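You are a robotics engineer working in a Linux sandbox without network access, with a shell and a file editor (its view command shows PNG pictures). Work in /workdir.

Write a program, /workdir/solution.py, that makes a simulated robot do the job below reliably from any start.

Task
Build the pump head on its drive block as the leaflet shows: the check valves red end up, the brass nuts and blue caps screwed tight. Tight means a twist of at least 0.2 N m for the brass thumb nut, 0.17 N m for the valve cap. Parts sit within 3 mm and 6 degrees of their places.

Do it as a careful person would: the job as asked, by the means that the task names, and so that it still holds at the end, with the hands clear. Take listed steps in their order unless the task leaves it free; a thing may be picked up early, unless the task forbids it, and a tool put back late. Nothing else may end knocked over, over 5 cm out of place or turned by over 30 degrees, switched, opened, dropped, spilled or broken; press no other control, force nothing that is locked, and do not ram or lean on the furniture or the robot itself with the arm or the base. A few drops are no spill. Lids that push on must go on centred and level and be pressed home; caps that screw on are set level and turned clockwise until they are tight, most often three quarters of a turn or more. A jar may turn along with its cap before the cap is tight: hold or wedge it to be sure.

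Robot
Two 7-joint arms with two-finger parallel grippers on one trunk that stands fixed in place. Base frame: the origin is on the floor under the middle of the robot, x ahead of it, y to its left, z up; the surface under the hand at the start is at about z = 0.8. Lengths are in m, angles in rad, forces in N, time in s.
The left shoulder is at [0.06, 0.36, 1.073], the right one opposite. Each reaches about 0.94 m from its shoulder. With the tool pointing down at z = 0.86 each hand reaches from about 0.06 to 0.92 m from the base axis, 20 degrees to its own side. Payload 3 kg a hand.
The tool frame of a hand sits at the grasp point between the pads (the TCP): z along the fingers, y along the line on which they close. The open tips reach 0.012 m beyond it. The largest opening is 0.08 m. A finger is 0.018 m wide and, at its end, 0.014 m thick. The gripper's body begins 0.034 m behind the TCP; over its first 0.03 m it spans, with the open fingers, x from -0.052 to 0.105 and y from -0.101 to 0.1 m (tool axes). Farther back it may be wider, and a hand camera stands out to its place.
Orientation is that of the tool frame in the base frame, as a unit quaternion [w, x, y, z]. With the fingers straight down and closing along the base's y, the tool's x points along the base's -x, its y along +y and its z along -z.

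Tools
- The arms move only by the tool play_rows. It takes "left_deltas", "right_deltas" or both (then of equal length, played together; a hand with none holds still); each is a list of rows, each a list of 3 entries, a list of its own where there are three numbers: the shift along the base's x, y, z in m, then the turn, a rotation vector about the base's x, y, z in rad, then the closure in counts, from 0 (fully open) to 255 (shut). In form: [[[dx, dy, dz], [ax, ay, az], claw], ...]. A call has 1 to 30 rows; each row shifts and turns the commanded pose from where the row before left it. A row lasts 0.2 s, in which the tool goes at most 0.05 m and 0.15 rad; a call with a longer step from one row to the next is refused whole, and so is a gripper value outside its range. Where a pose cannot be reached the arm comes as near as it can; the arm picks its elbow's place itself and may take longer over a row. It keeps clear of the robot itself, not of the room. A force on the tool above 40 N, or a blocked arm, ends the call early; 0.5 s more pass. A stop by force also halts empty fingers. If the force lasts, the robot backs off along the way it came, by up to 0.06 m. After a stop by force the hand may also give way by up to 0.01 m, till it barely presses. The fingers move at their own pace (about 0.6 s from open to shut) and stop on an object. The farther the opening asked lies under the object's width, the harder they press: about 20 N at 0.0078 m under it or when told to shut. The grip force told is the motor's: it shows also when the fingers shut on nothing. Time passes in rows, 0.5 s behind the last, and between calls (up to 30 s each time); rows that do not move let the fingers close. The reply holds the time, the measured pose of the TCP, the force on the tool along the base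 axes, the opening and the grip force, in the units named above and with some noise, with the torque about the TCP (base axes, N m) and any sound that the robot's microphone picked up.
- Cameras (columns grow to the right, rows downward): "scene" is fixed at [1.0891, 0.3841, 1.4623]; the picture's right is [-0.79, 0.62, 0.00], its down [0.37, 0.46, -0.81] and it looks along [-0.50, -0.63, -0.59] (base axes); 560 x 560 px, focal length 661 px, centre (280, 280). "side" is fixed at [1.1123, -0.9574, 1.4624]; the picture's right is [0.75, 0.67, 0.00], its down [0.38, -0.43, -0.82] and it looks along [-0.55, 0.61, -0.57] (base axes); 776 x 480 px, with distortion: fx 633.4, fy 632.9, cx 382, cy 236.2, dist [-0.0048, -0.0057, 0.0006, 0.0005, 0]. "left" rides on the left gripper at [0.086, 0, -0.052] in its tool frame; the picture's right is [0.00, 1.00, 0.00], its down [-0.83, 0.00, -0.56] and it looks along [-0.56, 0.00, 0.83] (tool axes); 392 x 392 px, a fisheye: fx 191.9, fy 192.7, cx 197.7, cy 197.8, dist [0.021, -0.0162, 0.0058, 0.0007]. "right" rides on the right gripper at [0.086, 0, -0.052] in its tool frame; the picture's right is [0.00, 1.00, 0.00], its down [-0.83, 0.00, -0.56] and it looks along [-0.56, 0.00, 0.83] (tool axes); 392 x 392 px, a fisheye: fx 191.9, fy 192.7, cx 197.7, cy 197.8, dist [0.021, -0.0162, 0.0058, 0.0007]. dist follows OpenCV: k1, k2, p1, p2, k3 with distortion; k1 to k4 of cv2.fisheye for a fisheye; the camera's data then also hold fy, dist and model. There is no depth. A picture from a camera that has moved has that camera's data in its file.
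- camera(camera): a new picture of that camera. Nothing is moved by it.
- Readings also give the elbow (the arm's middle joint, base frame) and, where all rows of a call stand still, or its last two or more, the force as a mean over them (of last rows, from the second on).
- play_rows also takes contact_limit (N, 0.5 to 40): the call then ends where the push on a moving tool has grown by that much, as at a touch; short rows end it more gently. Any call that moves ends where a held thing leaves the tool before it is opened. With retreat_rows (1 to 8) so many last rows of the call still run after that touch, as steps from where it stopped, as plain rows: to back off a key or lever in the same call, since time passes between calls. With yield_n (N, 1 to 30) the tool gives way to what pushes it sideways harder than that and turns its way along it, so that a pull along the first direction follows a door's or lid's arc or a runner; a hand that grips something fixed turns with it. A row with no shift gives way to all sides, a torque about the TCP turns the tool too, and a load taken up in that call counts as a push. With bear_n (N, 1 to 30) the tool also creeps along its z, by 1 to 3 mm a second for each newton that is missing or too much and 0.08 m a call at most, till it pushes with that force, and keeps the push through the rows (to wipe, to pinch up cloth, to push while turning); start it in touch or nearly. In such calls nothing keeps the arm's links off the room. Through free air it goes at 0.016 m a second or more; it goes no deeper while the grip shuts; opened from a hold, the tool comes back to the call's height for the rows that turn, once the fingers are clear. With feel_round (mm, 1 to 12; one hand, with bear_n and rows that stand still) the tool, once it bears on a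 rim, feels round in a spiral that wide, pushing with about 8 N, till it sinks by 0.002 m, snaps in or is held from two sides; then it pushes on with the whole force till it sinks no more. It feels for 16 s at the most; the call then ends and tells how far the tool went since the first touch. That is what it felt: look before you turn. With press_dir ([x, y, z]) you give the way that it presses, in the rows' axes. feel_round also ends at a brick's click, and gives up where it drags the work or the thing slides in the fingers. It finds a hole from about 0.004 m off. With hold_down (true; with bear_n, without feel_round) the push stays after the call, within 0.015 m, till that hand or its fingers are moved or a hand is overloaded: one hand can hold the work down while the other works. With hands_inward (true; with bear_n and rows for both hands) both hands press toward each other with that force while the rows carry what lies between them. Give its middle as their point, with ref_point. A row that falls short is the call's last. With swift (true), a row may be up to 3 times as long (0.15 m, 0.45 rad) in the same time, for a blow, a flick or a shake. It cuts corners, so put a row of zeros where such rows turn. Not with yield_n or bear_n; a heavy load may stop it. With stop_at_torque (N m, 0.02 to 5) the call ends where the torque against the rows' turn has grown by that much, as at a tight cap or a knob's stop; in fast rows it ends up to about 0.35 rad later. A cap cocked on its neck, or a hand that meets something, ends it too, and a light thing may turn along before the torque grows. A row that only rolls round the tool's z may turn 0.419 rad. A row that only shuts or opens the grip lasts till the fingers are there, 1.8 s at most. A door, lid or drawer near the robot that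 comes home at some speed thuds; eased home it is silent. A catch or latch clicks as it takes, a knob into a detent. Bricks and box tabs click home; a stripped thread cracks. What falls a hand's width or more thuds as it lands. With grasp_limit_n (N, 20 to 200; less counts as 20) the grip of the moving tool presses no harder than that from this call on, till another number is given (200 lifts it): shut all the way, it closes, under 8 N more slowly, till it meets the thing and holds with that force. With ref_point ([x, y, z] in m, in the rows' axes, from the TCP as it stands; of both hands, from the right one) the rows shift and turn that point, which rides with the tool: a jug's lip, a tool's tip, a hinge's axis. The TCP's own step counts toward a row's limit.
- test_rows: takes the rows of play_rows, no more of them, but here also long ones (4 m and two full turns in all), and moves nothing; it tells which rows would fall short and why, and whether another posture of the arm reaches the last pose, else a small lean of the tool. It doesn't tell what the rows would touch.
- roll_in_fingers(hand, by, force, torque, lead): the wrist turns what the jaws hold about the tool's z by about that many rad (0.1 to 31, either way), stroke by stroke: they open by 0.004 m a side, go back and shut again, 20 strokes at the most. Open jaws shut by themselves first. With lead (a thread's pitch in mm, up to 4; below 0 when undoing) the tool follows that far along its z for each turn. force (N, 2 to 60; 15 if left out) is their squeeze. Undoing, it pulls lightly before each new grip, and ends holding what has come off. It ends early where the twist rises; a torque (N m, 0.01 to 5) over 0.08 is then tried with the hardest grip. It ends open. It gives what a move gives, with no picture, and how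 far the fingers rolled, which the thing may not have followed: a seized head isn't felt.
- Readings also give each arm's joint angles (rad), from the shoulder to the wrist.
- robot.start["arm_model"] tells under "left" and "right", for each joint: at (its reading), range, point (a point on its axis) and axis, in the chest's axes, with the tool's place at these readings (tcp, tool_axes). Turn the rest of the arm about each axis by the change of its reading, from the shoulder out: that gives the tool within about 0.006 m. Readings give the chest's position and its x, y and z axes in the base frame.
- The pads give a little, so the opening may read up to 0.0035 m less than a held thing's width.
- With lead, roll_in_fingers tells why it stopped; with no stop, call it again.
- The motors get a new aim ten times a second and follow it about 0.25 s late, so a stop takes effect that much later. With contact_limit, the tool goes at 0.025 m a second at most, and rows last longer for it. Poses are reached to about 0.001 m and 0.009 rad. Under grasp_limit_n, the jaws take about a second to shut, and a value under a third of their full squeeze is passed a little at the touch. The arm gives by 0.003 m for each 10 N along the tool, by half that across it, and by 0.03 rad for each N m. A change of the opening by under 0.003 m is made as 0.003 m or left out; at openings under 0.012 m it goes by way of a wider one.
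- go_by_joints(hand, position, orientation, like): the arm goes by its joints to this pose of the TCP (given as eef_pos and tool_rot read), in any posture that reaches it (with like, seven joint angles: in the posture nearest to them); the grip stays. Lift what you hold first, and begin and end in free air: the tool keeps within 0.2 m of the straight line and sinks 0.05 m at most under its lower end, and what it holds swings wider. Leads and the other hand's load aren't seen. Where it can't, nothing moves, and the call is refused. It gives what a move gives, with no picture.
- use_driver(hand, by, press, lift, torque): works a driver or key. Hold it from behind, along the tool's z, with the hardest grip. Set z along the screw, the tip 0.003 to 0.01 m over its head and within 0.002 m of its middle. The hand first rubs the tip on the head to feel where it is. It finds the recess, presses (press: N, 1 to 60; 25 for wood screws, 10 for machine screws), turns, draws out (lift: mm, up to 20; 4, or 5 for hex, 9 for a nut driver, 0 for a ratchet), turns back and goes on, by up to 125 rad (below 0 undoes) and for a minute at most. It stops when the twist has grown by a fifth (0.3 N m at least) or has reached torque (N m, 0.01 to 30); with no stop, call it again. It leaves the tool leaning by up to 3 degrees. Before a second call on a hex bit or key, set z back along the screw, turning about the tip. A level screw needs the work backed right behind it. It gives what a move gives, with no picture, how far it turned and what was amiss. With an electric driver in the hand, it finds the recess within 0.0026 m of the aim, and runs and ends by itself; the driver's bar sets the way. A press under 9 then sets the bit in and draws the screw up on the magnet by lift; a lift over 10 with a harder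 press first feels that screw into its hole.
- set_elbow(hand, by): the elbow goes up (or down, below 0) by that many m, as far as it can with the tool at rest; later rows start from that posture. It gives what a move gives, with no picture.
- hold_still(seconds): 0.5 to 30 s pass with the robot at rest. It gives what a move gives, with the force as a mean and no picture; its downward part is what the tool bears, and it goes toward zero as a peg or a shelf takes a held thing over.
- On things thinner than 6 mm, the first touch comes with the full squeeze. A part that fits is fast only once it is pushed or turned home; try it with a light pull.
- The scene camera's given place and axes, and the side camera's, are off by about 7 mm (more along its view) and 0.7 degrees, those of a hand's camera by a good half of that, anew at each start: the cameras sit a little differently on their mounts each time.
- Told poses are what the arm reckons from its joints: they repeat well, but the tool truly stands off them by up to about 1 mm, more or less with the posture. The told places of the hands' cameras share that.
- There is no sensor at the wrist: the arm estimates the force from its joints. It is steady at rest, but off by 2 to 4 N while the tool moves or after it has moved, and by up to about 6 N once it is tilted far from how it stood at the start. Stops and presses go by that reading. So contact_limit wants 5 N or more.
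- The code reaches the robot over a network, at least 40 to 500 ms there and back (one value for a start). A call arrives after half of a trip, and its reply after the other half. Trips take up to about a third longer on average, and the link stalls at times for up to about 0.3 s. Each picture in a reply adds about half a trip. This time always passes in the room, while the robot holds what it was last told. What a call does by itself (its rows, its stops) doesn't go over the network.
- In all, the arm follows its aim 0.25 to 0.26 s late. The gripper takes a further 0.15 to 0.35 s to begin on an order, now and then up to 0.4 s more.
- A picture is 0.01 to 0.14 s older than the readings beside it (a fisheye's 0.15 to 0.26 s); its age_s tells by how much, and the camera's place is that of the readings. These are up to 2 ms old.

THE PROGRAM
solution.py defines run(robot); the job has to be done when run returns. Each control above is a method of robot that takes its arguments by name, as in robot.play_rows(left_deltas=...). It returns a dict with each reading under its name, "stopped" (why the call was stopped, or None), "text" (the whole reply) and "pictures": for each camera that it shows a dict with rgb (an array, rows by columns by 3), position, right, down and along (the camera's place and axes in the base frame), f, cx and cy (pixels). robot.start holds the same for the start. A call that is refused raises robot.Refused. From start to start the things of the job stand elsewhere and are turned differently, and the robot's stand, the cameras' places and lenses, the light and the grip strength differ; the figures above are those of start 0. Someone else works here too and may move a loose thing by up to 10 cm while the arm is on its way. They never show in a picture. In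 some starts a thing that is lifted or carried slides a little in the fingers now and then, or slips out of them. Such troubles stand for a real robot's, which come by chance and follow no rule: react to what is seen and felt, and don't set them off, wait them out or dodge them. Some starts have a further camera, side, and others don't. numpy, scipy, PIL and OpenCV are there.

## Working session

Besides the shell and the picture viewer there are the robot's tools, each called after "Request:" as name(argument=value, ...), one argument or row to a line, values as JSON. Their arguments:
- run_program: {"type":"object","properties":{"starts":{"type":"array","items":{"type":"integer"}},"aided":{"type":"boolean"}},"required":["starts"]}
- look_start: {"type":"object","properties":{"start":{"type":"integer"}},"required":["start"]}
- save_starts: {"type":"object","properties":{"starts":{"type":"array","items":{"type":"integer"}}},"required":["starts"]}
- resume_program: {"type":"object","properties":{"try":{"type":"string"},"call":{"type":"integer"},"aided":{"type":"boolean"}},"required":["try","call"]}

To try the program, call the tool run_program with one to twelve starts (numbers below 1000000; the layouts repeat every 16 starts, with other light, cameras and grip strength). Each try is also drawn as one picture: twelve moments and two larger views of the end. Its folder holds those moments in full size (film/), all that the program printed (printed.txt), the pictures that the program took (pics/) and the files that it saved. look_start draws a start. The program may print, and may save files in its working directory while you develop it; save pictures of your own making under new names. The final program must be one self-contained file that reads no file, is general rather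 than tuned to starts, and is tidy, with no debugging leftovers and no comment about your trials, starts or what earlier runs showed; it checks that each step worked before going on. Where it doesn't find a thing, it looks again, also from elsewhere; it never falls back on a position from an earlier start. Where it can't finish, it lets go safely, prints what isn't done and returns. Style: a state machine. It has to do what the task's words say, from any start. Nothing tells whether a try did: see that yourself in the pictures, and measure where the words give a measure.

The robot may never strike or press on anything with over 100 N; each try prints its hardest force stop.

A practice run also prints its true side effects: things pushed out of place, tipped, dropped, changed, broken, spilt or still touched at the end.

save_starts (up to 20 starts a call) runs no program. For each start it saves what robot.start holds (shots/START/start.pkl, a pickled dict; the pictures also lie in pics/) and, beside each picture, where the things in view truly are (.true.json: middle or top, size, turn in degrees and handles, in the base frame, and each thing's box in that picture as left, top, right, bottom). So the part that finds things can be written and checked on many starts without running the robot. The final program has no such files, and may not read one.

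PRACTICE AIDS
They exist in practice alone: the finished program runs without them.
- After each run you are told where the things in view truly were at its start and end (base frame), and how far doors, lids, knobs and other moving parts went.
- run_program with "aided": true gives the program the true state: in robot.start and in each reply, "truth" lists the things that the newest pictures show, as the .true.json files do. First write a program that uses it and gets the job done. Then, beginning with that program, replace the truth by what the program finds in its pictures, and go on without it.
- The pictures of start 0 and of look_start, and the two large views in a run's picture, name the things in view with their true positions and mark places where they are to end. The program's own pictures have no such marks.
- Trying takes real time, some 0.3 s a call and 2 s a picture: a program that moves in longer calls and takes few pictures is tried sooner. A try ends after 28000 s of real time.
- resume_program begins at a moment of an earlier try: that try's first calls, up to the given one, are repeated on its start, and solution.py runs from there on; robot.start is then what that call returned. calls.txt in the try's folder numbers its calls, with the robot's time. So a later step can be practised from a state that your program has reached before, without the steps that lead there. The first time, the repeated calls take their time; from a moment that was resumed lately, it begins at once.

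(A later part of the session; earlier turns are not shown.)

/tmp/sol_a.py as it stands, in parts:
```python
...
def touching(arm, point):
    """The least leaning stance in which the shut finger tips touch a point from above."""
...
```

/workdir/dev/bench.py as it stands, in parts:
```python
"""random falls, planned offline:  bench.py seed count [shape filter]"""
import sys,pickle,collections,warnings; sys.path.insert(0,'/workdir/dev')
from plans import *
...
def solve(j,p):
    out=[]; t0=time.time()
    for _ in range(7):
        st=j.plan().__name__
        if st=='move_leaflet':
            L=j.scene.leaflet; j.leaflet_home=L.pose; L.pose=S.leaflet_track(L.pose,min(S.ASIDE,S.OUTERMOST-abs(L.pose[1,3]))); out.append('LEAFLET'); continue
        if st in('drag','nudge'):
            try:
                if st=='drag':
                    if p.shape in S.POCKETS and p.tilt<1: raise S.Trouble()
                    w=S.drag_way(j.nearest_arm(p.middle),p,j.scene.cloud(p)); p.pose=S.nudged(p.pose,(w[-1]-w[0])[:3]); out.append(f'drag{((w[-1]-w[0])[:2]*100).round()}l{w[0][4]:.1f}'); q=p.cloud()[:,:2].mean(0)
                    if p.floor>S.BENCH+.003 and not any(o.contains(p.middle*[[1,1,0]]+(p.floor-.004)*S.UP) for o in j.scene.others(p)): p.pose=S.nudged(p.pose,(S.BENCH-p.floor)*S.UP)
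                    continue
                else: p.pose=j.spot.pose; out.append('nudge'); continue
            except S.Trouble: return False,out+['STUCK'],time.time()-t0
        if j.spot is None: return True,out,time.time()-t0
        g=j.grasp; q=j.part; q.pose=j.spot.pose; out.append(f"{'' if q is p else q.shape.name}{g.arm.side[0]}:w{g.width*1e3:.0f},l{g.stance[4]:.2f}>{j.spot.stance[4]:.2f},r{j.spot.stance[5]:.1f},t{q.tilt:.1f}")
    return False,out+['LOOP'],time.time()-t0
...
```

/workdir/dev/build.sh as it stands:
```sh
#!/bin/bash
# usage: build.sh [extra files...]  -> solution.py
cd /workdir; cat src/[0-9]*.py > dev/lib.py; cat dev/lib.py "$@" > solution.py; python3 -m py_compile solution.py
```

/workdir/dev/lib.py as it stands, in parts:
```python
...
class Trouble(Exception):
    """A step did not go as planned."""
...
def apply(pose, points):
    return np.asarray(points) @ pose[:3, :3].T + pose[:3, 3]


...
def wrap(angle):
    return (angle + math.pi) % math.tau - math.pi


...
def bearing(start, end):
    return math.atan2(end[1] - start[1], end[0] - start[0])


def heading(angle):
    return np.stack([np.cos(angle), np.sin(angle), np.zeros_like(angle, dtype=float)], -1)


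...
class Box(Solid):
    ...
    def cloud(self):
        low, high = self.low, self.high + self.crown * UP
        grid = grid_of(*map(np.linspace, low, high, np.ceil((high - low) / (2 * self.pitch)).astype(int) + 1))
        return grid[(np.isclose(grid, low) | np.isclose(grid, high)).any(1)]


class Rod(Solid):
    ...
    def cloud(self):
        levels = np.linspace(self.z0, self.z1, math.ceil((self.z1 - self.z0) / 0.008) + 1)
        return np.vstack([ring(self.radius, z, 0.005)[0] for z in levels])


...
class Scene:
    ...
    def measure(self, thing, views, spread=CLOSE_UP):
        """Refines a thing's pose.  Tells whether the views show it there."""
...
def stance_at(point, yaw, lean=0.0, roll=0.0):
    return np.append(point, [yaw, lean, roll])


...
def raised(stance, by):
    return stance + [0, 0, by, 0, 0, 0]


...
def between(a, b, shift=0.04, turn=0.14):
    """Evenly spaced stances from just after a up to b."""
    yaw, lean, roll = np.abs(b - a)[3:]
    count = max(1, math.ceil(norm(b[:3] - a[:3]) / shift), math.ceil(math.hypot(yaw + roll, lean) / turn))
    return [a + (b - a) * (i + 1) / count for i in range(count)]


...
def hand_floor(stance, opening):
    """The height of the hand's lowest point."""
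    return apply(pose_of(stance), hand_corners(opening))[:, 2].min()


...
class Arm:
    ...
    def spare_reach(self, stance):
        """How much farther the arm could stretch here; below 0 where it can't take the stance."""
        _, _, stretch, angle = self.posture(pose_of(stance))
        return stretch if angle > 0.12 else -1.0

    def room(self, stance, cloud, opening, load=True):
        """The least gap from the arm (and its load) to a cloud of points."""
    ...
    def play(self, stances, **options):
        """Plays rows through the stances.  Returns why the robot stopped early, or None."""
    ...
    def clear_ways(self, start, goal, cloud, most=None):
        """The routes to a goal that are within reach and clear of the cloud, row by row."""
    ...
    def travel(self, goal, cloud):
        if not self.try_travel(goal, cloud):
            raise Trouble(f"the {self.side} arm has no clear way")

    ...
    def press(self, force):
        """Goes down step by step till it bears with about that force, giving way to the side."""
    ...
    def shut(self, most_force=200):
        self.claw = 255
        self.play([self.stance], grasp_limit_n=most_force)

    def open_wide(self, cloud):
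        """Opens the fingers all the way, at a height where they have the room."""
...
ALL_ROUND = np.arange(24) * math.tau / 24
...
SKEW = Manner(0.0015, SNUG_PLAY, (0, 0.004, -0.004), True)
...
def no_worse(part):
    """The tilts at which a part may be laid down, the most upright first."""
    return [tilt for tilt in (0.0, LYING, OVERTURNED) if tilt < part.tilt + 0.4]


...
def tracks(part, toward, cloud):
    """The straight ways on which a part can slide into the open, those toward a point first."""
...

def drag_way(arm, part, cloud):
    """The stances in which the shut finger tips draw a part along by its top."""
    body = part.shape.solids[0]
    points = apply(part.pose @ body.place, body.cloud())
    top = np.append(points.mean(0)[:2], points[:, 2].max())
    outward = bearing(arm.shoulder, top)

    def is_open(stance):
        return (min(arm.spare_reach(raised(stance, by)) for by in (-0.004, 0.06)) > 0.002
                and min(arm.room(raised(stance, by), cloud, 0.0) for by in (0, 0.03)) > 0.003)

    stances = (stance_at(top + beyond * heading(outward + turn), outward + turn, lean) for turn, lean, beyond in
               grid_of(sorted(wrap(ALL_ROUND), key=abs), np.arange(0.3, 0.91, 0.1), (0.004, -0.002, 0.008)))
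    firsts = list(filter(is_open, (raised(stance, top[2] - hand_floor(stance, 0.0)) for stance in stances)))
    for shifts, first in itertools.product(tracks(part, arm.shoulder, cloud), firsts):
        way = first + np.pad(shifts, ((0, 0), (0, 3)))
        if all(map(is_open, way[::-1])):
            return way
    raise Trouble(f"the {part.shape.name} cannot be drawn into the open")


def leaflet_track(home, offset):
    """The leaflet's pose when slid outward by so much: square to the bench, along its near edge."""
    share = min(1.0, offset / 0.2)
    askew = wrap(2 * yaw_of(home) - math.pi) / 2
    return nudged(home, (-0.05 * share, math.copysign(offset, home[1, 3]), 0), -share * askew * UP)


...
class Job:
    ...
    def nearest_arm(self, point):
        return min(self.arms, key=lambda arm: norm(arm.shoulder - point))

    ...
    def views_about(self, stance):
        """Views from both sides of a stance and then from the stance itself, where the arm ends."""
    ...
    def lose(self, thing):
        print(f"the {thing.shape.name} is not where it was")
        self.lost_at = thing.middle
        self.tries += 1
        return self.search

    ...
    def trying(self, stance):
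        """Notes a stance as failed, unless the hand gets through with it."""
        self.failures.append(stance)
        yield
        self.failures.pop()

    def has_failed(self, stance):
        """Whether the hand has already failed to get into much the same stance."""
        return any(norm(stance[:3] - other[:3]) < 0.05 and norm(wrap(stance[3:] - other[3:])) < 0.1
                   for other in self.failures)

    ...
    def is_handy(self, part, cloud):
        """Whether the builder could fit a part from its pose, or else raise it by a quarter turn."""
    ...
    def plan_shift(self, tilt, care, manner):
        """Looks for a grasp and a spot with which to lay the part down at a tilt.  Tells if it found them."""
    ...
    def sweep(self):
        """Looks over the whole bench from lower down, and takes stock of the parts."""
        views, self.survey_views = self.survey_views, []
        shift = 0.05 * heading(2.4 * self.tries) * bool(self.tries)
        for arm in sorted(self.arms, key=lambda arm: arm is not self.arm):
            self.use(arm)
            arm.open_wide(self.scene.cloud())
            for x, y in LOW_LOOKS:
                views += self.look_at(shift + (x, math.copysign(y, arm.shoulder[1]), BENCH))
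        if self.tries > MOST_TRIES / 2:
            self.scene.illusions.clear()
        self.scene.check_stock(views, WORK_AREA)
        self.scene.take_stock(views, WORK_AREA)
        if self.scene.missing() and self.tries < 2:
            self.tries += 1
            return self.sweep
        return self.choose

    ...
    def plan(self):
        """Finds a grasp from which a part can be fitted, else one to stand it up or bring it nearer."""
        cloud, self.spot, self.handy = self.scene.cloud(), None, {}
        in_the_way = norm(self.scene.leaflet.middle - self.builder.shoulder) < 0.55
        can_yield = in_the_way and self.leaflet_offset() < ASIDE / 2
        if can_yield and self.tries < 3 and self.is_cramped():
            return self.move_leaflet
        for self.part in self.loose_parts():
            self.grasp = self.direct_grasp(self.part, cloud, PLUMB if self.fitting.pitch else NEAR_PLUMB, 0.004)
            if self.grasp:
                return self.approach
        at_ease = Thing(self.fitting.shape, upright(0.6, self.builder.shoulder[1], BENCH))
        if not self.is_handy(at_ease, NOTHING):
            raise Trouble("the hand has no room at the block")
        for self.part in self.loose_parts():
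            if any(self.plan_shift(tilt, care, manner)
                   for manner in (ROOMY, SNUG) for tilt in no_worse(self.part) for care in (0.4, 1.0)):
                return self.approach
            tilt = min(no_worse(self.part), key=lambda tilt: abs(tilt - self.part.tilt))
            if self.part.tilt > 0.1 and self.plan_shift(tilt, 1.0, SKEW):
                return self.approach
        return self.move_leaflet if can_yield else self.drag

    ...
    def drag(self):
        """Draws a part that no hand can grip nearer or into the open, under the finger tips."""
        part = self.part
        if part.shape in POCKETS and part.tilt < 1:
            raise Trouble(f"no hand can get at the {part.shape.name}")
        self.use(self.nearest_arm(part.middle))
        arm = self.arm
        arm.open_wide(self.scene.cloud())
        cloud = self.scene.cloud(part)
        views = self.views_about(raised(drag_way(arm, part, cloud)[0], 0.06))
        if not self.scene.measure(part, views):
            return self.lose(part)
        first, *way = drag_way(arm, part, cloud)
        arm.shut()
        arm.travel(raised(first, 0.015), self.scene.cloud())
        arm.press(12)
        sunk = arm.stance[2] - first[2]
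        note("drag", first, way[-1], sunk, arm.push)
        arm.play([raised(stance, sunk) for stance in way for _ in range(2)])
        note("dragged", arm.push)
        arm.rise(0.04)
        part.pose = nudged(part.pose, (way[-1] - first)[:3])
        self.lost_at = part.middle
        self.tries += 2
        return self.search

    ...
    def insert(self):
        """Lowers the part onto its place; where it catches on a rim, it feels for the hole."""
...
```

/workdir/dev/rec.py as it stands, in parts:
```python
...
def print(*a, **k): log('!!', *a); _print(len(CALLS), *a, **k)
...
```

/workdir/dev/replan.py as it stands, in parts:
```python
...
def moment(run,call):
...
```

```bash
cd /workdir; export OMP_NUM_THREADS=1; cat > /tmp/e.py <<'E'
import sys; sys.path.insert(0,'/workdir/dev'); from ed import *
between(PL,"def drag_way(arm, part, cloud):","def leaflet_track(",'''def touching(arm, point, yaw, cloud):
    """The least leaning stance in which the shut finger tips touch a point from above, or None."""
    for lean in np.arange(0.3, 0.91, 0.05):
        stance = stance_at(point + 0.004 * heading(yaw), yaw, lean)
        stance = raised(stance, point[2] - hand_floor(stance, 0.0))
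        if (min(arm.spare_reach(raised(stance, by)) for by in (-0.004, 0.06)) > 0.002
                and min(arm.room(raised(stance, by), cloud, 0.0) for by in (0, 0.03)) > 0.003):
            return stance
    return None


def drag_ways(arm, part, cloud):
    """The rows of stances in which the finger tips can draw a part along by its top."""
    body = part.shape.solids[0]
    points = apply(part.pose @ body.place, body.cloud())
    top = np.append(points.mean(0)[:2], points[:, 2].max())
    yaws = bearing(arm.shoulder, top) + np.array(sorted(wrap(ALL_ROUND), key=abs))
    yaws = [yaw for yaw in yaws if touching(arm, top, yaw, cloud) is not None]
    for shifts, yaw in itertools.product(tracks(part, arm.shoulder, cloud)[:12], yaws):
        way = [touching(arm, top + shift, yaw, cloud) for shift in shifts]
        if all(stance is not None for stance in way):
            yield way[:1] + [stance for a, b in zip(way, way[1:]) for stance in between(a, b, 0.005)]


''')
between(J,"        arm.open_wide(self.scene.cloud())\n        cloud = self.scene.cloud(part)\n        views = self.views_about(raised(drag_way","        arm.press(12)",'''        way = next((way for way in drag_ways(arm, part, self.scene.cloud(part)) if not self.has_failed(way[0])), None)
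        if way is None:
            raise Trouble(f"the {part.shape.name} cannot be drawn into the open")
        first, *way = way
        arm.open_wide(self.scene.cloud())
        with self.trying(first):
            if not self.scene.measure(part, self.views_about(raised(first, 0.06))):
                return self.lose(part)
            arm.shut()
            arm.travel(raised(first, 0.015), self.scene.cloud())
''')
sub(J,"arm.play([raised(stance, sunk) for stance in way for _ in range(2)])","arm.play([raised(stance, sunk) for stance in way])")
sub(J,'''            if any(self.plan_shift(tilt, care, manner)
                   for manner in (ROOMY, SNUG) for tilt in no_worse(self.part) for care in (0.4, 1.0)):
                return self.approach
            tilt = min(no_worse(self.part), key=lambda tilt: abs(tilt - self.part.tilt))
            if self.part.tilt > 0.1 and self.plan_shift(tilt, 1.0, SKEW):
                return self.approach
''','''            tilts = no_worse(self.part)
            if can_yield and self.part.tilt > 1.2 and self.is_handy(self.part, self.scene.cloud(self.part)):
                tilts.pop()
            if any(self.plan_shift(tilt, care, manner)
                   for manner in (ROOMY, SNUG) for tilt in tilts for care in (0.4, 1.0)):
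                return self.approach
            tilt = min(tilts, key=lambda tilt: abs(tilt - self.part.tilt))
            if self.part.tilt > 0.1 and self.plan_shift(tilt, 1.0, SKEW):
                return self.approach
''')
sub('dev/bench.py',"w=S.drag_way(j.nearest_arm(p.middle),p,j.scene.cloud(p)); ","w=next(S.drag_ways(j.nearest_arm(p.middle),p,j.scene.cloud(p)),None)\n                    if w is None: raise S.Trouble()\n                    ")
E
python /tmp/e.py; dev/build.sh dev/rec.py; cat > /tmp/t.py <<'E'
import sys; sys.path.insert(0,'/workdir/dev')
from replan import *
for run,call,k in (('041_start130',248,1),('041_start130',268,1),('040_start6',254,0)):
  j=moment(run,call); arm=j.arms[k]; p=j.part; t=time.time(); w=next(S.drag_ways(arm,p,j.scene.cloud(p))); print(w[0],w[-1],len(w),time.time()-t,next(arm.clear_ways(S.raised(w[0],.06),S.raised(w[0],.015),j.scene.cloud()),None) is not None)
E
python /tmp/t.py; grep drag /tmp/b2.txt | cut -c1-200; (timeout 280 python dev/bench.py 1116 1 | cut -c1-250 &) ; timeout 280 python dev/bench.py 1321 1 | cut -c1-250
```

```text
[ 0.949 -0.438  0.833 -0.087  0.6    0.   ] [ 0.879 -0.432  0.832 -0.087  0.3    0.   ] 19 0.18983840942382812 True
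[ 0.949 -0.439  0.833 -0.088  0.6    0.   ] [ 0.879 -0.433  0.832 -0.088  0.3    0.   ] 19 0.20073699951171875 True
[ 0.847  0.354  0.832 -0.007  0.3    0.   ] [ 0.761  0.378  0.832 -0.007  0.3    0.   ] 25 0.502760648727417 True
OK  1121 L1 plate t1.6 z0 at[ 0.763 -0.283] blk[0.024 0.096] gap25 15s LEAFLET drag[ 5. -7.]l0.3 r:w18,l0.00>0.00,r0.7,t0.0
OK  1159 L7 head t1.6 z0 at[ 0.643 -0.341] blk[0.103 0.068] gap4 11s LEAFLET drag[-8. -5.]l0.3 r:w16,l0.48>-0.94,r0.0,t0.0
OK  1379 L3 head t0.0 z15 at[ 0.626 -0.276] blk[-0.07   0.051] gap7 20s LEAFLET drag[-9. -1.]l0.3
OK  1321 L9 head t3.1 z0 at[ 0.611 -0.507] blk[0.298 0.032] gap12 26s r:w45,l-0.35>1.21,r0.2,t1.6 r:w32,l0.90>-0.67,r0.0,t0.0
[(('head', True), 1)]
```

```bash
cd /workdir && ls && ls dev src old runs | head -150 && wc -l src/* solution.py
```

```text
__pycache__
dev
old
pics
runs
shots
solution.py
src
start0
v
dev:
aided.py
base.py
bench.py
blind.py
build.sh
cab.py
calls.py
corr0.pkl
d1.py
d2.py
d3.py
data.py
dropdata.py
dropper.py
e_cap.py
e_drag.py
e_far.py
e_hand.py
e_high.py
e_mech.py
e_noise.py
e_nut.py
e_sem.py
ed.py
f1.py
f2.py
f3.py
f4.py
f5.py
f6.py
f7.py
f8.py
f9.py
fall.py
falls
falls.pkl
far.py
final.py
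g1.py
h1.py
inhand.py
judge.py
k1.py
k2.py
k3.py
k4.py
keys.py
lg.py
lib.py
m0.py
mix.py
mock.py
moved.py
ortho.py
p1.py
p2.py
pics.py
plans.py
r1.py
r2.py
rec.py
replan.py
s1.py
s2.py
s3.py
show.py
skip.py
slips.py
t1.py
t2.py
tail.py
top.py
tr.py
tv.py
v1.py
y1.py
y2.py
y3.py
y4.py
y5.py
y6.py
z1.py

old:
final_a.py
src_a
src_b
v25
v26
v28
v29
v30
v33
v36
v40

runs:
002_start4
003_start0
004_start0
005_start0
006_start0
006_start1
006_start6
006_start7
007_start0
007_start6
008_start0
008_start1
008_start2
008_start3
008_start5
008_start7
008_start9
009_start0
010_start0
011_start4
012_start4
013_start0
014_start0
015_start0
016_start0
017_start0
018_start0
019_start0
020_start0
021_start0
022_start1
022_start15
022_start9
023_start1
023_start12
023_start15
024_start0
024_start1
024_start12
024_start13
024_start15
024_start2
024_start3
024_start4
024_start5
024_start6
024_start7
024_start9
025_start0
025_start2
025_start7
025_start9
    90 src/00_head.py
   274 src/10_shapes.py
   260 src/20_view.py
   206 src/30_find.py
   204 src/35_scene.py
   456 src/40_arm.py
   287 src/50_plan.py
   755 src/60_job.py
  2635 solution.py
  5167 total
```

```bash
cd /workdir && cat dev/final.py dev/build.sh dev/bench.py
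```

```text
"""writes the tidy solution.py"""
import glob,re,ast,sys
s=''.join(open(f).read() for f in sorted(glob.glob('/workdir/src/[0-9]*.py')))
s=''.join(l for l in s.splitlines(True) if not re.match(r'\s*note\(.*\)\s*$',l))
assert 'note(' not in s
s=re.sub(r'\n+(# -{20,} [^\n]*\n)',r'\n\n\n\1',s)
tree=ast.parse(s); open(sys.argv[1] if len(sys.argv)>1 else '/workdir/solution.py','w').write(s)
print(len(s.splitlines()),'lines; long:',[(i+1,len(l)) for i,l in enumerate(s.splitlines()) if len(l)>120])
names=set()
for n in ast.walk(tree):
    if isinstance(n,(ast.FunctionDef,ast.ClassDef)): names.add(n.name)
    if isinstance(n,ast.Name) and isinstance(n.ctx,ast.Store) and n.id.isupper(): names.add(n.id)
    if isinstance(n,ast.Attribute) and isinstance(n.ctx,ast.Store): names.add(n.attr)
loads={n.id for n in ast.walk(tree) if isinstance(n,ast.Name) and isinstance(n.ctx,ast.Load)}|{n.attr for n in ast.walk(tree) if isinstance(n,ast.Attribute) and isinstance(n.ctx,ast.Load)}
print('unused:',sorted(names-loads))
for f in ast.walk(tree):
    if isinstance(f,ast.FunctionDef):
        st={n.id for n in ast.walk(f) if isinstance(n,ast.Name) and isinstance(n.ctx,ast.Store)}|{a.arg for a in f.args.args}
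        ld={n.id for n in ast.walk(f) if isinstance(n,ast.Name) and isinstance(n.ctx,ast.Load)}
        u=[x for x in st-ld if not x.startswith('_') and x!='self']
        if u: print('  local',f.name,u)
#!/bin/bash
# usage: build.sh [extra files...]  -> solution.py
cd /workdir; cat src/[0-9]*.py > dev/lib.py; cat dev/lib.py "$@" > solution.py; python3 -m py_compile solution.py
"""random falls, planned offline:  bench.py seed count [shape filter]"""
import sys,pickle,collections,warnings; sys.path.insert(0,'/workdir/dev')
from plans import *
from scipy.spatial import KDTree
np.set_printoptions(precision=3,suppress=True,linewidth=200)
TILTS={'piston':[1.57]*5+[0],'wash plate':[0,3.14,3.14,1.57],'piston seal':[0,0,1.57],'pump head':[0,3.14,1.57,1.57],'brass thumb nut':[0,0,3.14,1.57,.8],'check valve':[1.57]*5+[0,3.14],'valve cap':[0,1.57,1.57,3.14],'link capillary':[1.57]}
def dense(t):
    return t.cloud()
def case(seed,only=None):
    rng=np.random.default_rng(seed); n=seed%16; j=setup(n); j.arm=j.builder
    ks=[k for k,(f,x) in enumerate(j.steps) if not only or any(o in f.shape.name for o in only)]; k=rng.choice(ks)
    for _ in range(k):
        j.part=None; j.choose(); p=j.loose_parts()[0]; p.pose=j.place_at(j.fitting.seat); p.fitted=True; j.steps.pop(0)
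    j.part=None; j.choose(); p=j.part=j.loose_parts()[0]; a=p.middle; b=j.place_at(0)[:3,3]
    others=j.scene.others(p); cloud=j.scene.cloud(p); tree=KDTree(cloud)
    tops=[(t,s) for t in others if t.shape is not S.LEAFLET for s in t.shape.solids if isinstance(s,S.Box)]
    def free(t): return tree.query(t.cloud()[t.cloud()[:,2]>t.floor+.0045])[0].min(initial=1)>.0035 and not any(o.contains(t.cloud()+.001*S.UP) for o in others if S.norm(o.middle-t.middle)<o.shape.radius+t.shape.radius)
    for _ in range(2000):
        xy=(a+rng.uniform(0,1.1)*(b-a))[:2]+rng.normal(0,.035,2); tilt=rng.choice(TILTS[p.shape.name]); tilt={1.57:S.LYING,3.14:S.OVERTURNED}.get(tilt,tilt); yaw=rng.uniform(-3.14,3.14); floor=S.BENCH
        for t,s in tops:
            q=S.apply(S.inverse(t.pose),[*xy,0])
            if (abs(q[:2])<s.high[:2]-.003).all(): floor=max(floor,t.pose[2,3]+s.high[2]+s.crown)
        if floor>S.BENCH+.03 and (rng.uniform()<.8 or p.shape in (S.PLATE,S.HEAD)): continue
        mk=lambda xy:S.Thing(p.shape,S.upright(*xy,floor,yaw)@p.shape.laid(tilt))
        if not free(mk(xy)): continue
        if floor==S.BENCH and p.shape.is_round and tilt==S.LYING and rng.uniform()<.6:
            way=S.heading(yaw)[:2]*rng.choice([-1,1])*.002
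            for _ in range(int(rng.uniform(0,75))):
                if not free(mk(xy+way)): break
                xy=xy+way
        if xy[0]>.36: break
    p.pose=mk(xy).pose; j.loose_parts=lambda:[p]
    return j,p,f"{seed} L{n} {p.shape.name.split()[-1]} t{tilt:.1f} z{(floor-.8)*1e3:.0f} at{xy.round(3)} blk{S.apply(S.inverse(j.scene.block.pose),p.middle)[:2].round(3)} gap{tree.query(p.cloud()[p.cloud()[:,2]>floor+.0045])[0].min(initial=1)*1e3:.0f}"
def solve(j,p):
    out=[]; t0=time.time()
    for _ in range(7):
        st=j.plan().__name__
        if st=='move_leaflet':
            L=j.scene.leaflet; j.leaflet_home=L.pose; L.pose=S.leaflet_track(L.pose,min(S.ASIDE,S.OUTERMOST-abs(L.pose[1,3]))); out.append('LEAFLET'); continue
        if st in('drag','nudge'):
            try:
                if st=='drag':
                    if p.shape in S.POCKETS and p.tilt<1: raise S.Trouble()
                    w=next(S.drag_ways(j.nearest_arm(p.middle),p,j.scene.cloud(p)),None)
                    if w is None: raise S.Trouble()
                    p.pose=S.nudged(p.pose,(w[-1]-w[0])[:3]); out.append(f'drag{((w[-1]-w[0])[:2]*100).round()}l{w[0][4]:.1f}'); q=p.cloud()[:,:2].mean(0)
                    if p.floor>S.BENCH+.003 and not any(o.contains(p.middle*[[1,1,0]]+(p.floor-.004)*S.UP) for o in j.scene.others(p)): p.pose=S.nudged(p.pose,(S.BENCH-p.floor)*S.UP)
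                    continue
                else: p.pose=j.spot.pose; out.append('nudge'); continue
            except S.Trouble: return False,out+['STUCK'],time.time()-t0
        if j.spot is None: return True,out,time.time()-t0
        g=j.grasp; q=j.part; q.pose=j.spot.pose; out.append(f"{'' if q is p else q.shape.name}{g.arm.side[0]}:w{g.width*1e3:.0f},l{g.stance[4]:.2f}>{j.spot.stance[4]:.2f},r{j.spot.stance[5]:.1f},t{q.tilt:.1f}")
    return False,out+['LOOP'],time.time()-t0
if __name__=='__main__':
    a,n=int(sys.argv[1]),int(sys.argv[2]); tally=collections.Counter()
    for seed in range(a,a+n):
        j,p,name=case(seed,sys.argv[3:]); ok,out,t=solve(j,p); tally[p.shape.name.split()[-1],ok]+=1
        print('OK ' if ok else 'BAD',name,f'{t:.0f}s',*out,flush=True)
    print(sorted(tally.items()))
```

```bash
cd /workdir && export OMP_NUM_THREADS=1 && python dev/final.py /tmp/tidy.py && timeout 300 python dev/bench.py 1116 1; cat src/00_head.py src/50_plan.py
```

```text
2512 lines; long: []
unused: []
OK  1116 L12 plate t3.1 z0 at[ 0.862 -0.357] blk[0.251 0.087] gap41 40s LEAFLET r:w32,l0.00>-0.00,r0.0,t3.1 r:w32,l-0.20>1.37,r0.0,t1.6 r:w32,l1.15>-0.42,r0.0,t0.0
[(('plate', True), 1)]
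"""Builds the pump head on its drive block, in the order of the leaflet.

The hand cameras find the parts by their colours and outlines, and are calibrated on the
drive block.  A state machine then takes each part through the same stages: locate it, bring
it within easy reach if need be, pick it, fit it, and check the result.
Lengths are in metres, angles in radians, poses are 4 x 4 matrices in the base frame.
"""
import contextlib
import copy
import functools
import itertools
import math
from collections import namedtuple

import cv2
import numpy as np
from scipy.spatial import KDTree
from scipy.spatial.transform import Rotation

BENCH = 0.8
UP = np.array([0.0, 0.0, 1.0])
BOTH = (-1, 1)


class Trouble(Exception):
    """A step did not go as planned."""


# ---------------------------------------------------------------------------- geometry

def frame(shift=(0, 0, 0), turn=(0, 0, 0)):
    pose = np.eye(4)
    pose[:3, :3] = Rotation.from_rotvec(turn).as_matrix()
    pose[:3, 3] = shift
    return pose


def upright(x, y, z, yaw=0.0):
    return frame((x, y, z), (0, 0, yaw))


def inverse(pose):
    return np.linalg.inv(pose)


def apply(pose, points):
    return np.asarray(points) @ pose[:3, :3].T + pose[:3, 3]


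def nudged(pose, shift=(0, 0, 0), turn=(0, 0, 0), about=None):
    """The pose turned about a point (its own origin if none) and shifted, in base axes."""
    about = pose[:3, 3] if about is None else about
    return frame(about + np.asarray(shift), turn) @ frame(-about) @ pose


def turn_between(a, b):
    return Rotation.from_matrix(b[:3, :3] @ a[:3, :3].T).as_rotvec()


def yaw_of(pose):
    return math.atan2(pose[1, 0], pose[0, 0])


def wrap(angle):
    return (angle + math.pi) % math.tau - math.pi


def norm(vectors):
    return np.linalg.norm(vectors, axis=-1)


def unit(vectors):
    return vectors / (norm(vectors)[..., None] + 1e-12)


def grid_of(*axes):
    return np.array(list(itertools.product(*axes)))


def thinned(points, most=60):
    return points[np.unique(np.linspace(0, len(points) - 1, most).astype(int))]


def bearing(start, end):
    return math.atan2(end[1] - start[1], end[0] - start[0])


def heading(angle):
    return np.stack([np.cos(angle), np.sin(angle), np.zeros_like(angle, dtype=float)], -1)


# ---------------------------------------------------------------------------- planning

# How each kind of part is gripped and fitted, in the leaflet's order.  `width` lies between the
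# pads and `grip` is the height of the grasp point over the part's foot.  The finger tips can
# press on it at the height `top`, standing `tips` apart.  `places` lie along the block, on the
# `base` part.  The foot meets the base at the height `entry`, slides in as far as `stop` and
# ends at `seat`; a threaded part gets there along its `pitch`, and has to take a `twist`.
Fitting = namedtuple("Fitting", "shape width grip top tips places base entry stop seat pitch twist",
                     defaults=(0, 0))
BORES, STUDS = (-BORE_X, BORE_X), (-STUD_X, STUD_X)
FITTINGS = (
    Fitting(PISTON, 0.0138, 0.037, 0.066, 0.0, BORES, BLOCK, 0.05, 0.036, 0.026),
    Fitting(PLATE, 0.032, 0.022, 0.018, 0.013, (0,), BLOCK, 0.105, 0.0525, 0.05),
    Fitting(SEAL, 0.0138, 0.0138, 0.0088, 0.008, BORES, PLATE, 0.092, 0.069, 0.068),
    Fitting(HEAD, 0.032, 0.022, 0.028, 0.013, (0,), BLOCK, 0.105, 0.068, 0.068),
    Fitting(NUT, 0.0256, 0.016, 0.017, 0.016, STUDS, BLOCK, 0.105, 0.1018, 0.096, 0.001, 0.2),
    Fitting(VALVE, 0.0098, 0.026, 0.024, 0.0, BORES, HEAD, 0.11, 0.098, 0.096),
    Fitting(CAP, 0.0226, 0.024, 0.026, 0.013, BORES, HEAD, 0.12, 0.1084, 0.104, 0.0015, 0.17),
    Fitting(LINK, 0.063, 0.025, 0.0248, 0.055, (0,), HEAD, 0.13, 0.127, 0.122))
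# From what tilt off a resting pose, and from what height, a part that is let go settles in it.
LEEWAY = {PISTON: (0.16, 0.002), PLATE: (0.9, 0.01), SEAL: (0.6, 0.01), HEAD: (0.6, 0.032),
          NUT: (0.4, 0.008), VALVE: (0.2, 0.003), CAP: (0.35, 0.004), LINK: (0.09, 0.002)}
LEANS = (0.0, 0.2, -0.2, 0.35, -0.35, 0.48, -0.48, -0.53, 0.58, -0.58, 0.7, 0.8, 0.9)
OFF_CENTRE = {PLATE: (0, 0.008, 0.02, 0.035), HEAD: (0, 0.006, 0.012)}  # where else pads may take them
PLATE_EDGES = (-0.011, 0.011)  # held by its upper edge, a plate on its side can be tipped over
MOST_LEAN = 1.42
LEANING = tuple((lean, 0.0) for lean in (*LEANS, 1.15, 1.35))
SLANTS = tuple(itertools.product(LEANS, (0.0, 0.12, -0.12, 0.24, -0.24)))
PLUMB, NEAR_PLUMB = ((0.0, 0.0),), ((0.0, 0.0), (0.2, 0.0), (-0.2, 0.0))
ALL_ROUND = np.arange(24) * math.tau / 24
PLAY = 0.017  # how much wider than a part the fingers open
SNUG_PLAY = 0.007
PAD = 0.007  # how far beyond the grasp point the pads take hold
TIPS = 0.012  # how far the finger tips reach beyond it
SKIM = 0.0018  # how close the hand may come to what a part rests on
PLUG_WIDTH, PORT_WIDTH, ROD_WIDTH = 0.013, 0.0158, 0.005
PINCH_OPENING = 0.05
OUTERMOST = 0.9  # how far to the side the leaflet's middle may be slid
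STROKE = 3.0  # the most that the wrist turns in one go

# How to go about a grasp: the gap to keep from things, how much wider than the part to open, how
# far beside the pads' middle the part may lie, and whether they may close on it at any angle.
Manner = namedtuple("Manner", "gap play offsets skew")
ROOMY = Manner(0.003, PLAY, (0,), False)
SNUG = Manner(0.0008, SNUG_PLAY, (0, 0.003, -0.003, 0.006, -0.006), False)
SKEW = Manner(0.0015, SNUG_PLAY, (0, 0.004, -0.004), True)
Grasp = namedtuple("Grasp", "cost arm stance hold width opening skew")
Spot = namedtuple("Spot", "pose stance")  # where a part comes to rest, and where the hand lets go


def near(cloud, point, distance):
    return cloud[norm(cloud[:, :2] - point[:2]) < distance]


def turns_of(part):
    """The turns about its axis that leave a part looking the same."""
    if abs(part.pose[2, 2]) < 0.99:
        return np.zeros(1)
    return ALL_ROUND if part.shape.is_round else np.array([0, math.pi])


def no_worse(part):
    """The tilts at which a part may be laid down, the most upright first."""
    return [tilt for tilt in (0.0, LYING, OVERTURNED) if tilt < part.tilt + 0.4]


def over_floor(stance, opening, floor=BENCH):
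    """The stance, raised if the hand would otherwise touch the floor."""
    return raised(stance, max(0.0, floor + SKIM - hand_floor(stance, opening)))


def handles(fitting, tilt):
    """Where a part can be gripped squarely: the pads' middle, the line on which they close, and the width."""
    shape, width, level = fitting.shape, fitting.width, fitting.grip - PAD
    lines = heading(ALL_ROUND)
    if shape is LINK:
        yield from (((0, 0, z), line, width) for z in (level, level + 0.004) for line in lines[::12])
        yield from (((x, 0, level), line, PLUG_WIDTH) for x in BORES for line in lines)
        return
    if shape is HEAD and 0.6 < tilt < 2.4:
        yield from (((x, 0, 0.0415), line, PORT_WIDTH) for x in BORES for line in lines[::12])
    length = shape.height if shape.is_round else shape.solids[0].high[2]
    across = [(length - level if tilt > 2.8 else level, width)]
    if shape is PISTON and tilt > 0.6:
        across += [(0.012, width), (0.056, ROD_WIDTH)]
    for x in {sign * x for x in OFF_CENTRE.get(shape, [0]) for sign in BOTH}:
        yield from (((x, 0, z), line, wide) for z, wide in across
                    for line in (lines if shape.is_round else lines[6::12]))
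        yield from (((x, y, length / 2), sign * UP, length)
                    for y in (PLATE_EDGES if shape is PLATE else [0]) for sign in BOTH)


def skew_handles(part):
    """The like for pads that close on a part at any angle, and turn it as they do."""
    for line in heading(ALL_ROUND) @ part.pose[:3, :3]:
        width = np.ptp(part.shape.cloud @ line)
        if width < FULL_OPENING - SNUG_PLAY:
            yield part.shape.middle, line, width


def grasps(arm, part, fitting, slants, manner=ROOMY):
    """The ways in which an arm can reach for a part and grip it, the plainest first.

    Where the pads do not meet the part squarely, they turn it as they close.
    """
    easy, floor, lying = arm.easy_yaw(part.middle), part.floor, abs(part.pose[2, 2]) < 0.8
    offsets = [0] if part.shape in OFF_CENTRE else manner.offsets
    most_slope = 0.45 if part.leans and not part.shape.is_round else 0.132
    options = []
    for point, line, width in skew_handles(part) if manner.skew else handles(fitting, part.tilt):
        line = part.pose[:3, :3] @ line
        if abs(line[2]) < most_slope:
            yaw = math.atan2(line[1], line[0]) + math.pi / 2
            cost = 15 * math.dist(point, (0, 0, fitting.grip - PAD)) + 0.08 * abs(wrap(yaw - easy))
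            for (lean, roll), offset, share in itertools.product(
                    slants, offsets, (0, 0.6) if abs(line[2]) > 0.132 else (0,)):
                roll -= share * line[2]
                options.append((cost + 15 * abs(offset) + max(lean, -1.5 * lean) + 5 * abs(roll + line[2]),
                                tuple(point), tuple(line), offset, yaw, lean, roll, width))
    for cost, point, line, offset, yaw, lean, roll, width in sorted(options):
        point = apply(part.pose, point) + offset * heading(yaw)
        opening = min(width + manner.play, FULL_OPENING)
        stance = over_floor(backed(stance_at(point, yaw, lean, roll), PAD), opening, floor)
        tool = pose_of(stance)
        tips = apply(tool, [(x, 0, TIPS) for x in (-0.009, 0.009)])[:, 2].min()
        if tips < point[2] - 0.002 or (not lying and tips < floor + part.shape.height - 0.004):
            tool = nudged(tool, turn=np.cross(tool[:3, 1], line), about=apply(tool, (0, 0, PAD)))
            yield Grasp(cost, arm, stance, inverse(tool) @ part.pose, width, opening, manner.skew)


def is_free(grasp, cloud, gap):
    """Whether the arm can come down into a grasp, with so much to spare."""
    arm, stance = grasp.arm, grasp.stance
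    if arm.spare_reach(stance) < gap or arm.spare_reach(raised(stance, 0.07)) < gap:
        return False
    cloud = cloud[cloud[:, 2] > hand_floor(stance, grasp.opening) - SKIM + 0.0005]
    return all(arm.room(raised(stance, by), cloud, grasp.opening, False) > gap
               for by in (0, 0.02, 0.04, 0.06))


def tippings(part, tool, tilt, slack):
    """The turns that bring a part to a tilt or, the later ones, short of it by up to the slack.

    A long part that lies upside down can't be rolled over so near the bench; it is stood on its end.
    """
    hinges, whole = [unit(np.cross(UP, part.pose[:3, 2]))], tilt - part.tilt
    if part.tilt > 2.8 and tilt == LYING:
        if not part.shape.is_round:
            return [unit(np.cross(end, UP)) * math.acos(end[2]) for end in np.outer(BOTH, part.pose[:3, 0])]
        hinges = np.outer(BOTH, tool[:3, 1])
    angles = whole - math.copysign(1, whole) * np.linspace(0, 0 if part.is_on_end else min(slack, abs(whole)), 12)
    return [angle * hinge for angle in angles for hinge in hinges]


def way_to_lay(shape, grasp, tilt, care=1.0):
    """How to tip a gripped part and let it go on the bench, for it to settle at a tilt.

    Only the share `care` of the part's leeway is used.  Returns a Spot, or None.
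    """
    tool = pose_of(grasp.stance)
    part = Thing(shape, tool @ grasp.hold)
    if part.tilt - tilt > 2.6:
        return None
    slack, fall = care * np.array(LEEWAY[shape])
    if part.tilt > 2.8 and tilt == LYING and not shape.is_round:
        fall = 0.001
    turns = Rotation.from_rotvec(tippings(part, tool, tilt, slack))
    ups = turns.inv().apply(UP).T
    lowest = (part.cloud() @ ups).min(0)
    drops = lowest + SKIM - (apply(tool, hand_corners(grasp.opening)) @ ups).min(0)
    for best in np.flatnonzero((drops < fall) & (tool[:3, 2] @ ups < -math.cos(MOST_LEAN)))[:1]:
        move = nudged(np.eye(4), turn=turns[best].as_rotvec(), about=part.middle * [1, 1, 0])
        move[2, 3] = BENCH + max(drops[best], 0.0) - lowest[best]
        return Spot(Thing(shape, move @ part.pose).resting(tilt).pose, stance_of(move @ tool))
    return None


def placings(arm, part, hold, cloud, opening, rise, yaw, gap=0.002):
    """The turns about its axis in which a held part can be put at its pose, those near `yaw` first."""
    stances = {turn: stance_of(part.pose @ upright(0, 0, 0, turn) @ inverse(hold)) for turn in turns_of(part)}
    for turn in sorted(stances, key=lambda t: abs(wrap(stances[t][3] - yaw))):
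        way = [raised(stances[turn], by) for by in (0, rise / 3, rise)]
        if (all(arm.spare_reach(stance) > gap for stance in way)
                and all(arm.room(stance, cloud, opening, False) > gap for stance in way)):
            yield turn


def side_gap(shape, pose, cloud):
    """The room around a shape that rests on the bench."""
    into = inverse(upright(*pose[:3, 3], yaw_of(pose)))
    own = apply(into @ pose, shape.cloud)[:, :2]
    return box_gap(apply(into, cloud)[:, :2], own.min(0), own.max(0)).min(initial=1.0)


def free_spots(part, builder, cloud, room):
    """Poses on the bench to which a part can be shifted and turned, in the builder's reach.

    The nearest come first, as far as they have `room` around them.
    """
    spots = grid_of(np.arange(0.44, 0.84, 0.02), np.arange(-0.6, 0.61, 0.02), [part.middle[2]])
    away = norm((spots - builder.shoulder)[:, :2])
    spots = spots[(away > 0.42) & (away < 0.77)]
    gaps = KDTree(cloud[:, :2]).query(spots[:, :2])[0]
    order = np.argsort(norm(spots - part.middle) + 2 * np.maximum(room - gaps, 0))
    count = {1: 12, 2: 6}.get(len(turns_of(part)), 1)
    turns = [(-1) ** k * ((k + 1) // 2) * math.pi / 6 for k in range(count)]
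    for spot in spots[order][gaps[order] > 0.04]:
        for turn in turns:
            pose = nudged(part.pose, spot - part.middle, turn * UP, part.middle)
            if side_gap(part.shape, pose, near(cloud, spot, 0.15)) > 0.025:
                yield pose


def clear_sector(arm, stance, sink, cloud, opening):
    """The headings between which the hand can turn on the spot while it sinks by so much."""
    def clear(yaw):
        turned = stance_at(stance[:3], yaw)
        return all(arm.spare_reach(s) > 0.001 and arm.room(s, cloud, opening, False) > 0.0015
                   for s in (turned, raised(turned, -sink)))

    low, high = ([stance[3], *itertools.takewhile(clear, stance[3] + sign * ALL_ROUND[1:])][-1]
                 for sign in BOTH)
    easy = stance[3] + wrap(arm.easy_yaw(stance[:3]) - stance[3])
    middle = min(max(easy, low + STROKE / 2), high - STROKE / 2)
    return max(low, middle - STROKE / 2), min(high, middle + STROKE / 2)


def tracks(part, toward, cloud):
    """The straight ways on which a part can slide into the open, those toward a point first."""
    cloud = near(cloud[cloud[:, 2] > part.floor + 0.002], part.middle, 0.25)
    options = []
    for length, turn in grid_of((0.09, 0.07, 0.05), wrap(ALL_ROUND)):
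        shifts = np.linspace(0, length, 10)[:, None] * heading(bearing(part.middle, toward) + turn)
        gaps = [side_gap(part.shape, nudged(part.pose, shift), cloud) for shift in shifts]
        if min(gaps) > min(gaps[0] - 0.001, 0.012) and gaps[-1] > 0.012:
            options.append((abs(turn) - 10 * length - 30 * min(gaps[-1], 0.06), shifts))
    return [shifts for _, shifts in sorted(options, key=lambda option: option[0])]


def touching(arm, point, yaw, cloud):
    """The least leaning stance in which the shut finger tips touch a point from above, or None."""
    for lean in np.arange(0.3, 0.91, 0.05):
        stance = stance_at(point + 0.004 * heading(yaw), yaw, lean)
        stance = raised(stance, point[2] - hand_floor(stance, 0.0))
        if (min(arm.spare_reach(raised(stance, by)) for by in (-0.004, 0.06)) > 0.002
                and min(arm.room(raised(stance, by), cloud, 0.0) for by in (0, 0.03)) > 0.003):
            return stance
    return None


def drag_ways(arm, part, cloud):
    """The rows of stances in which the finger tips can draw a part along by its top."""
    body = part.shape.solids[0]
    points = apply(part.pose @ body.place, body.cloud())
    top = np.append(points.mean(0)[:2], points[:, 2].max())
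    yaws = bearing(arm.shoulder, top) + np.array(sorted(wrap(ALL_ROUND), key=abs))
    yaws = [yaw for yaw in yaws if touching(arm, top, yaw, cloud) is not None]
    for shifts, yaw in itertools.product(tracks(part, arm.shoulder, cloud)[:12], yaws):
        way = [touching(arm, top + shift, yaw, cloud) for shift in shifts]
        if all(stance is not None for stance in way):
            yield way[:1] + [stance for a, b in zip(way, way[1:]) for stance in between(a, b, 0.005)]


def leaflet_track(home, offset):
    """The leaflet's pose when slid outward by so much: square to the bench, along its near edge."""
    share = min(1.0, offset / 0.2)
    askew = wrap(2 * yaw_of(home) - math.pi) / 2
    return nudged(home, (-0.05 * share, math.copysign(offset, home[1, 3]), 0), -share * askew * UP)


def leaflet_way(arm, leaflet, home, offset, cloud):
    """The stances in which a hand that pinches the leaflet's inner edge slides it to an offset."""
    sheet = LEAFLET.solids[0]
    inner = -math.copysign(1, home[1, 0] * home[1, 3])
    offsets = np.linspace(abs(leaflet.pose[1, 3] - home[1, 3]), min(offset, OUTERMOST - abs(home[1, 3])), 21)
    poses = [leaflet.pose] + [leaflet_track(home, by) for by in offsets[1:]]
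    for slant, up, flip in grid_of((0.35, 0.5, 0.15), (-0.02, 0.01, -0.05, 0.04, 0.07), (1, -1)):
        fingers, closing = np.array([-inner * math.cos(slant), -math.sin(slant), 0]), flip * inner * UP
        pinch = frame((inner * (sheet.high[0] - 0.008), up, sheet.low[2] / 2))
        pinch[:3, :3] = np.column_stack([np.cross(closing, fingers), closing, fingers])
        way = [stance_of(pose @ sheet.place @ pinch) for pose in poses]
        if all(arm.spare_reach(stance) > 0.004 and arm.room(stance, cloud, PINCH_OPENING) > 0.012
               and hand_floor(stance, PINCH_OPENING) > BENCH + 0.012
               for stance in way + [backed(way[0], 0.05), backed(way[-1], 0.05)]):
            return way
    raise Trouble("the leaflet cannot be slid along")
```

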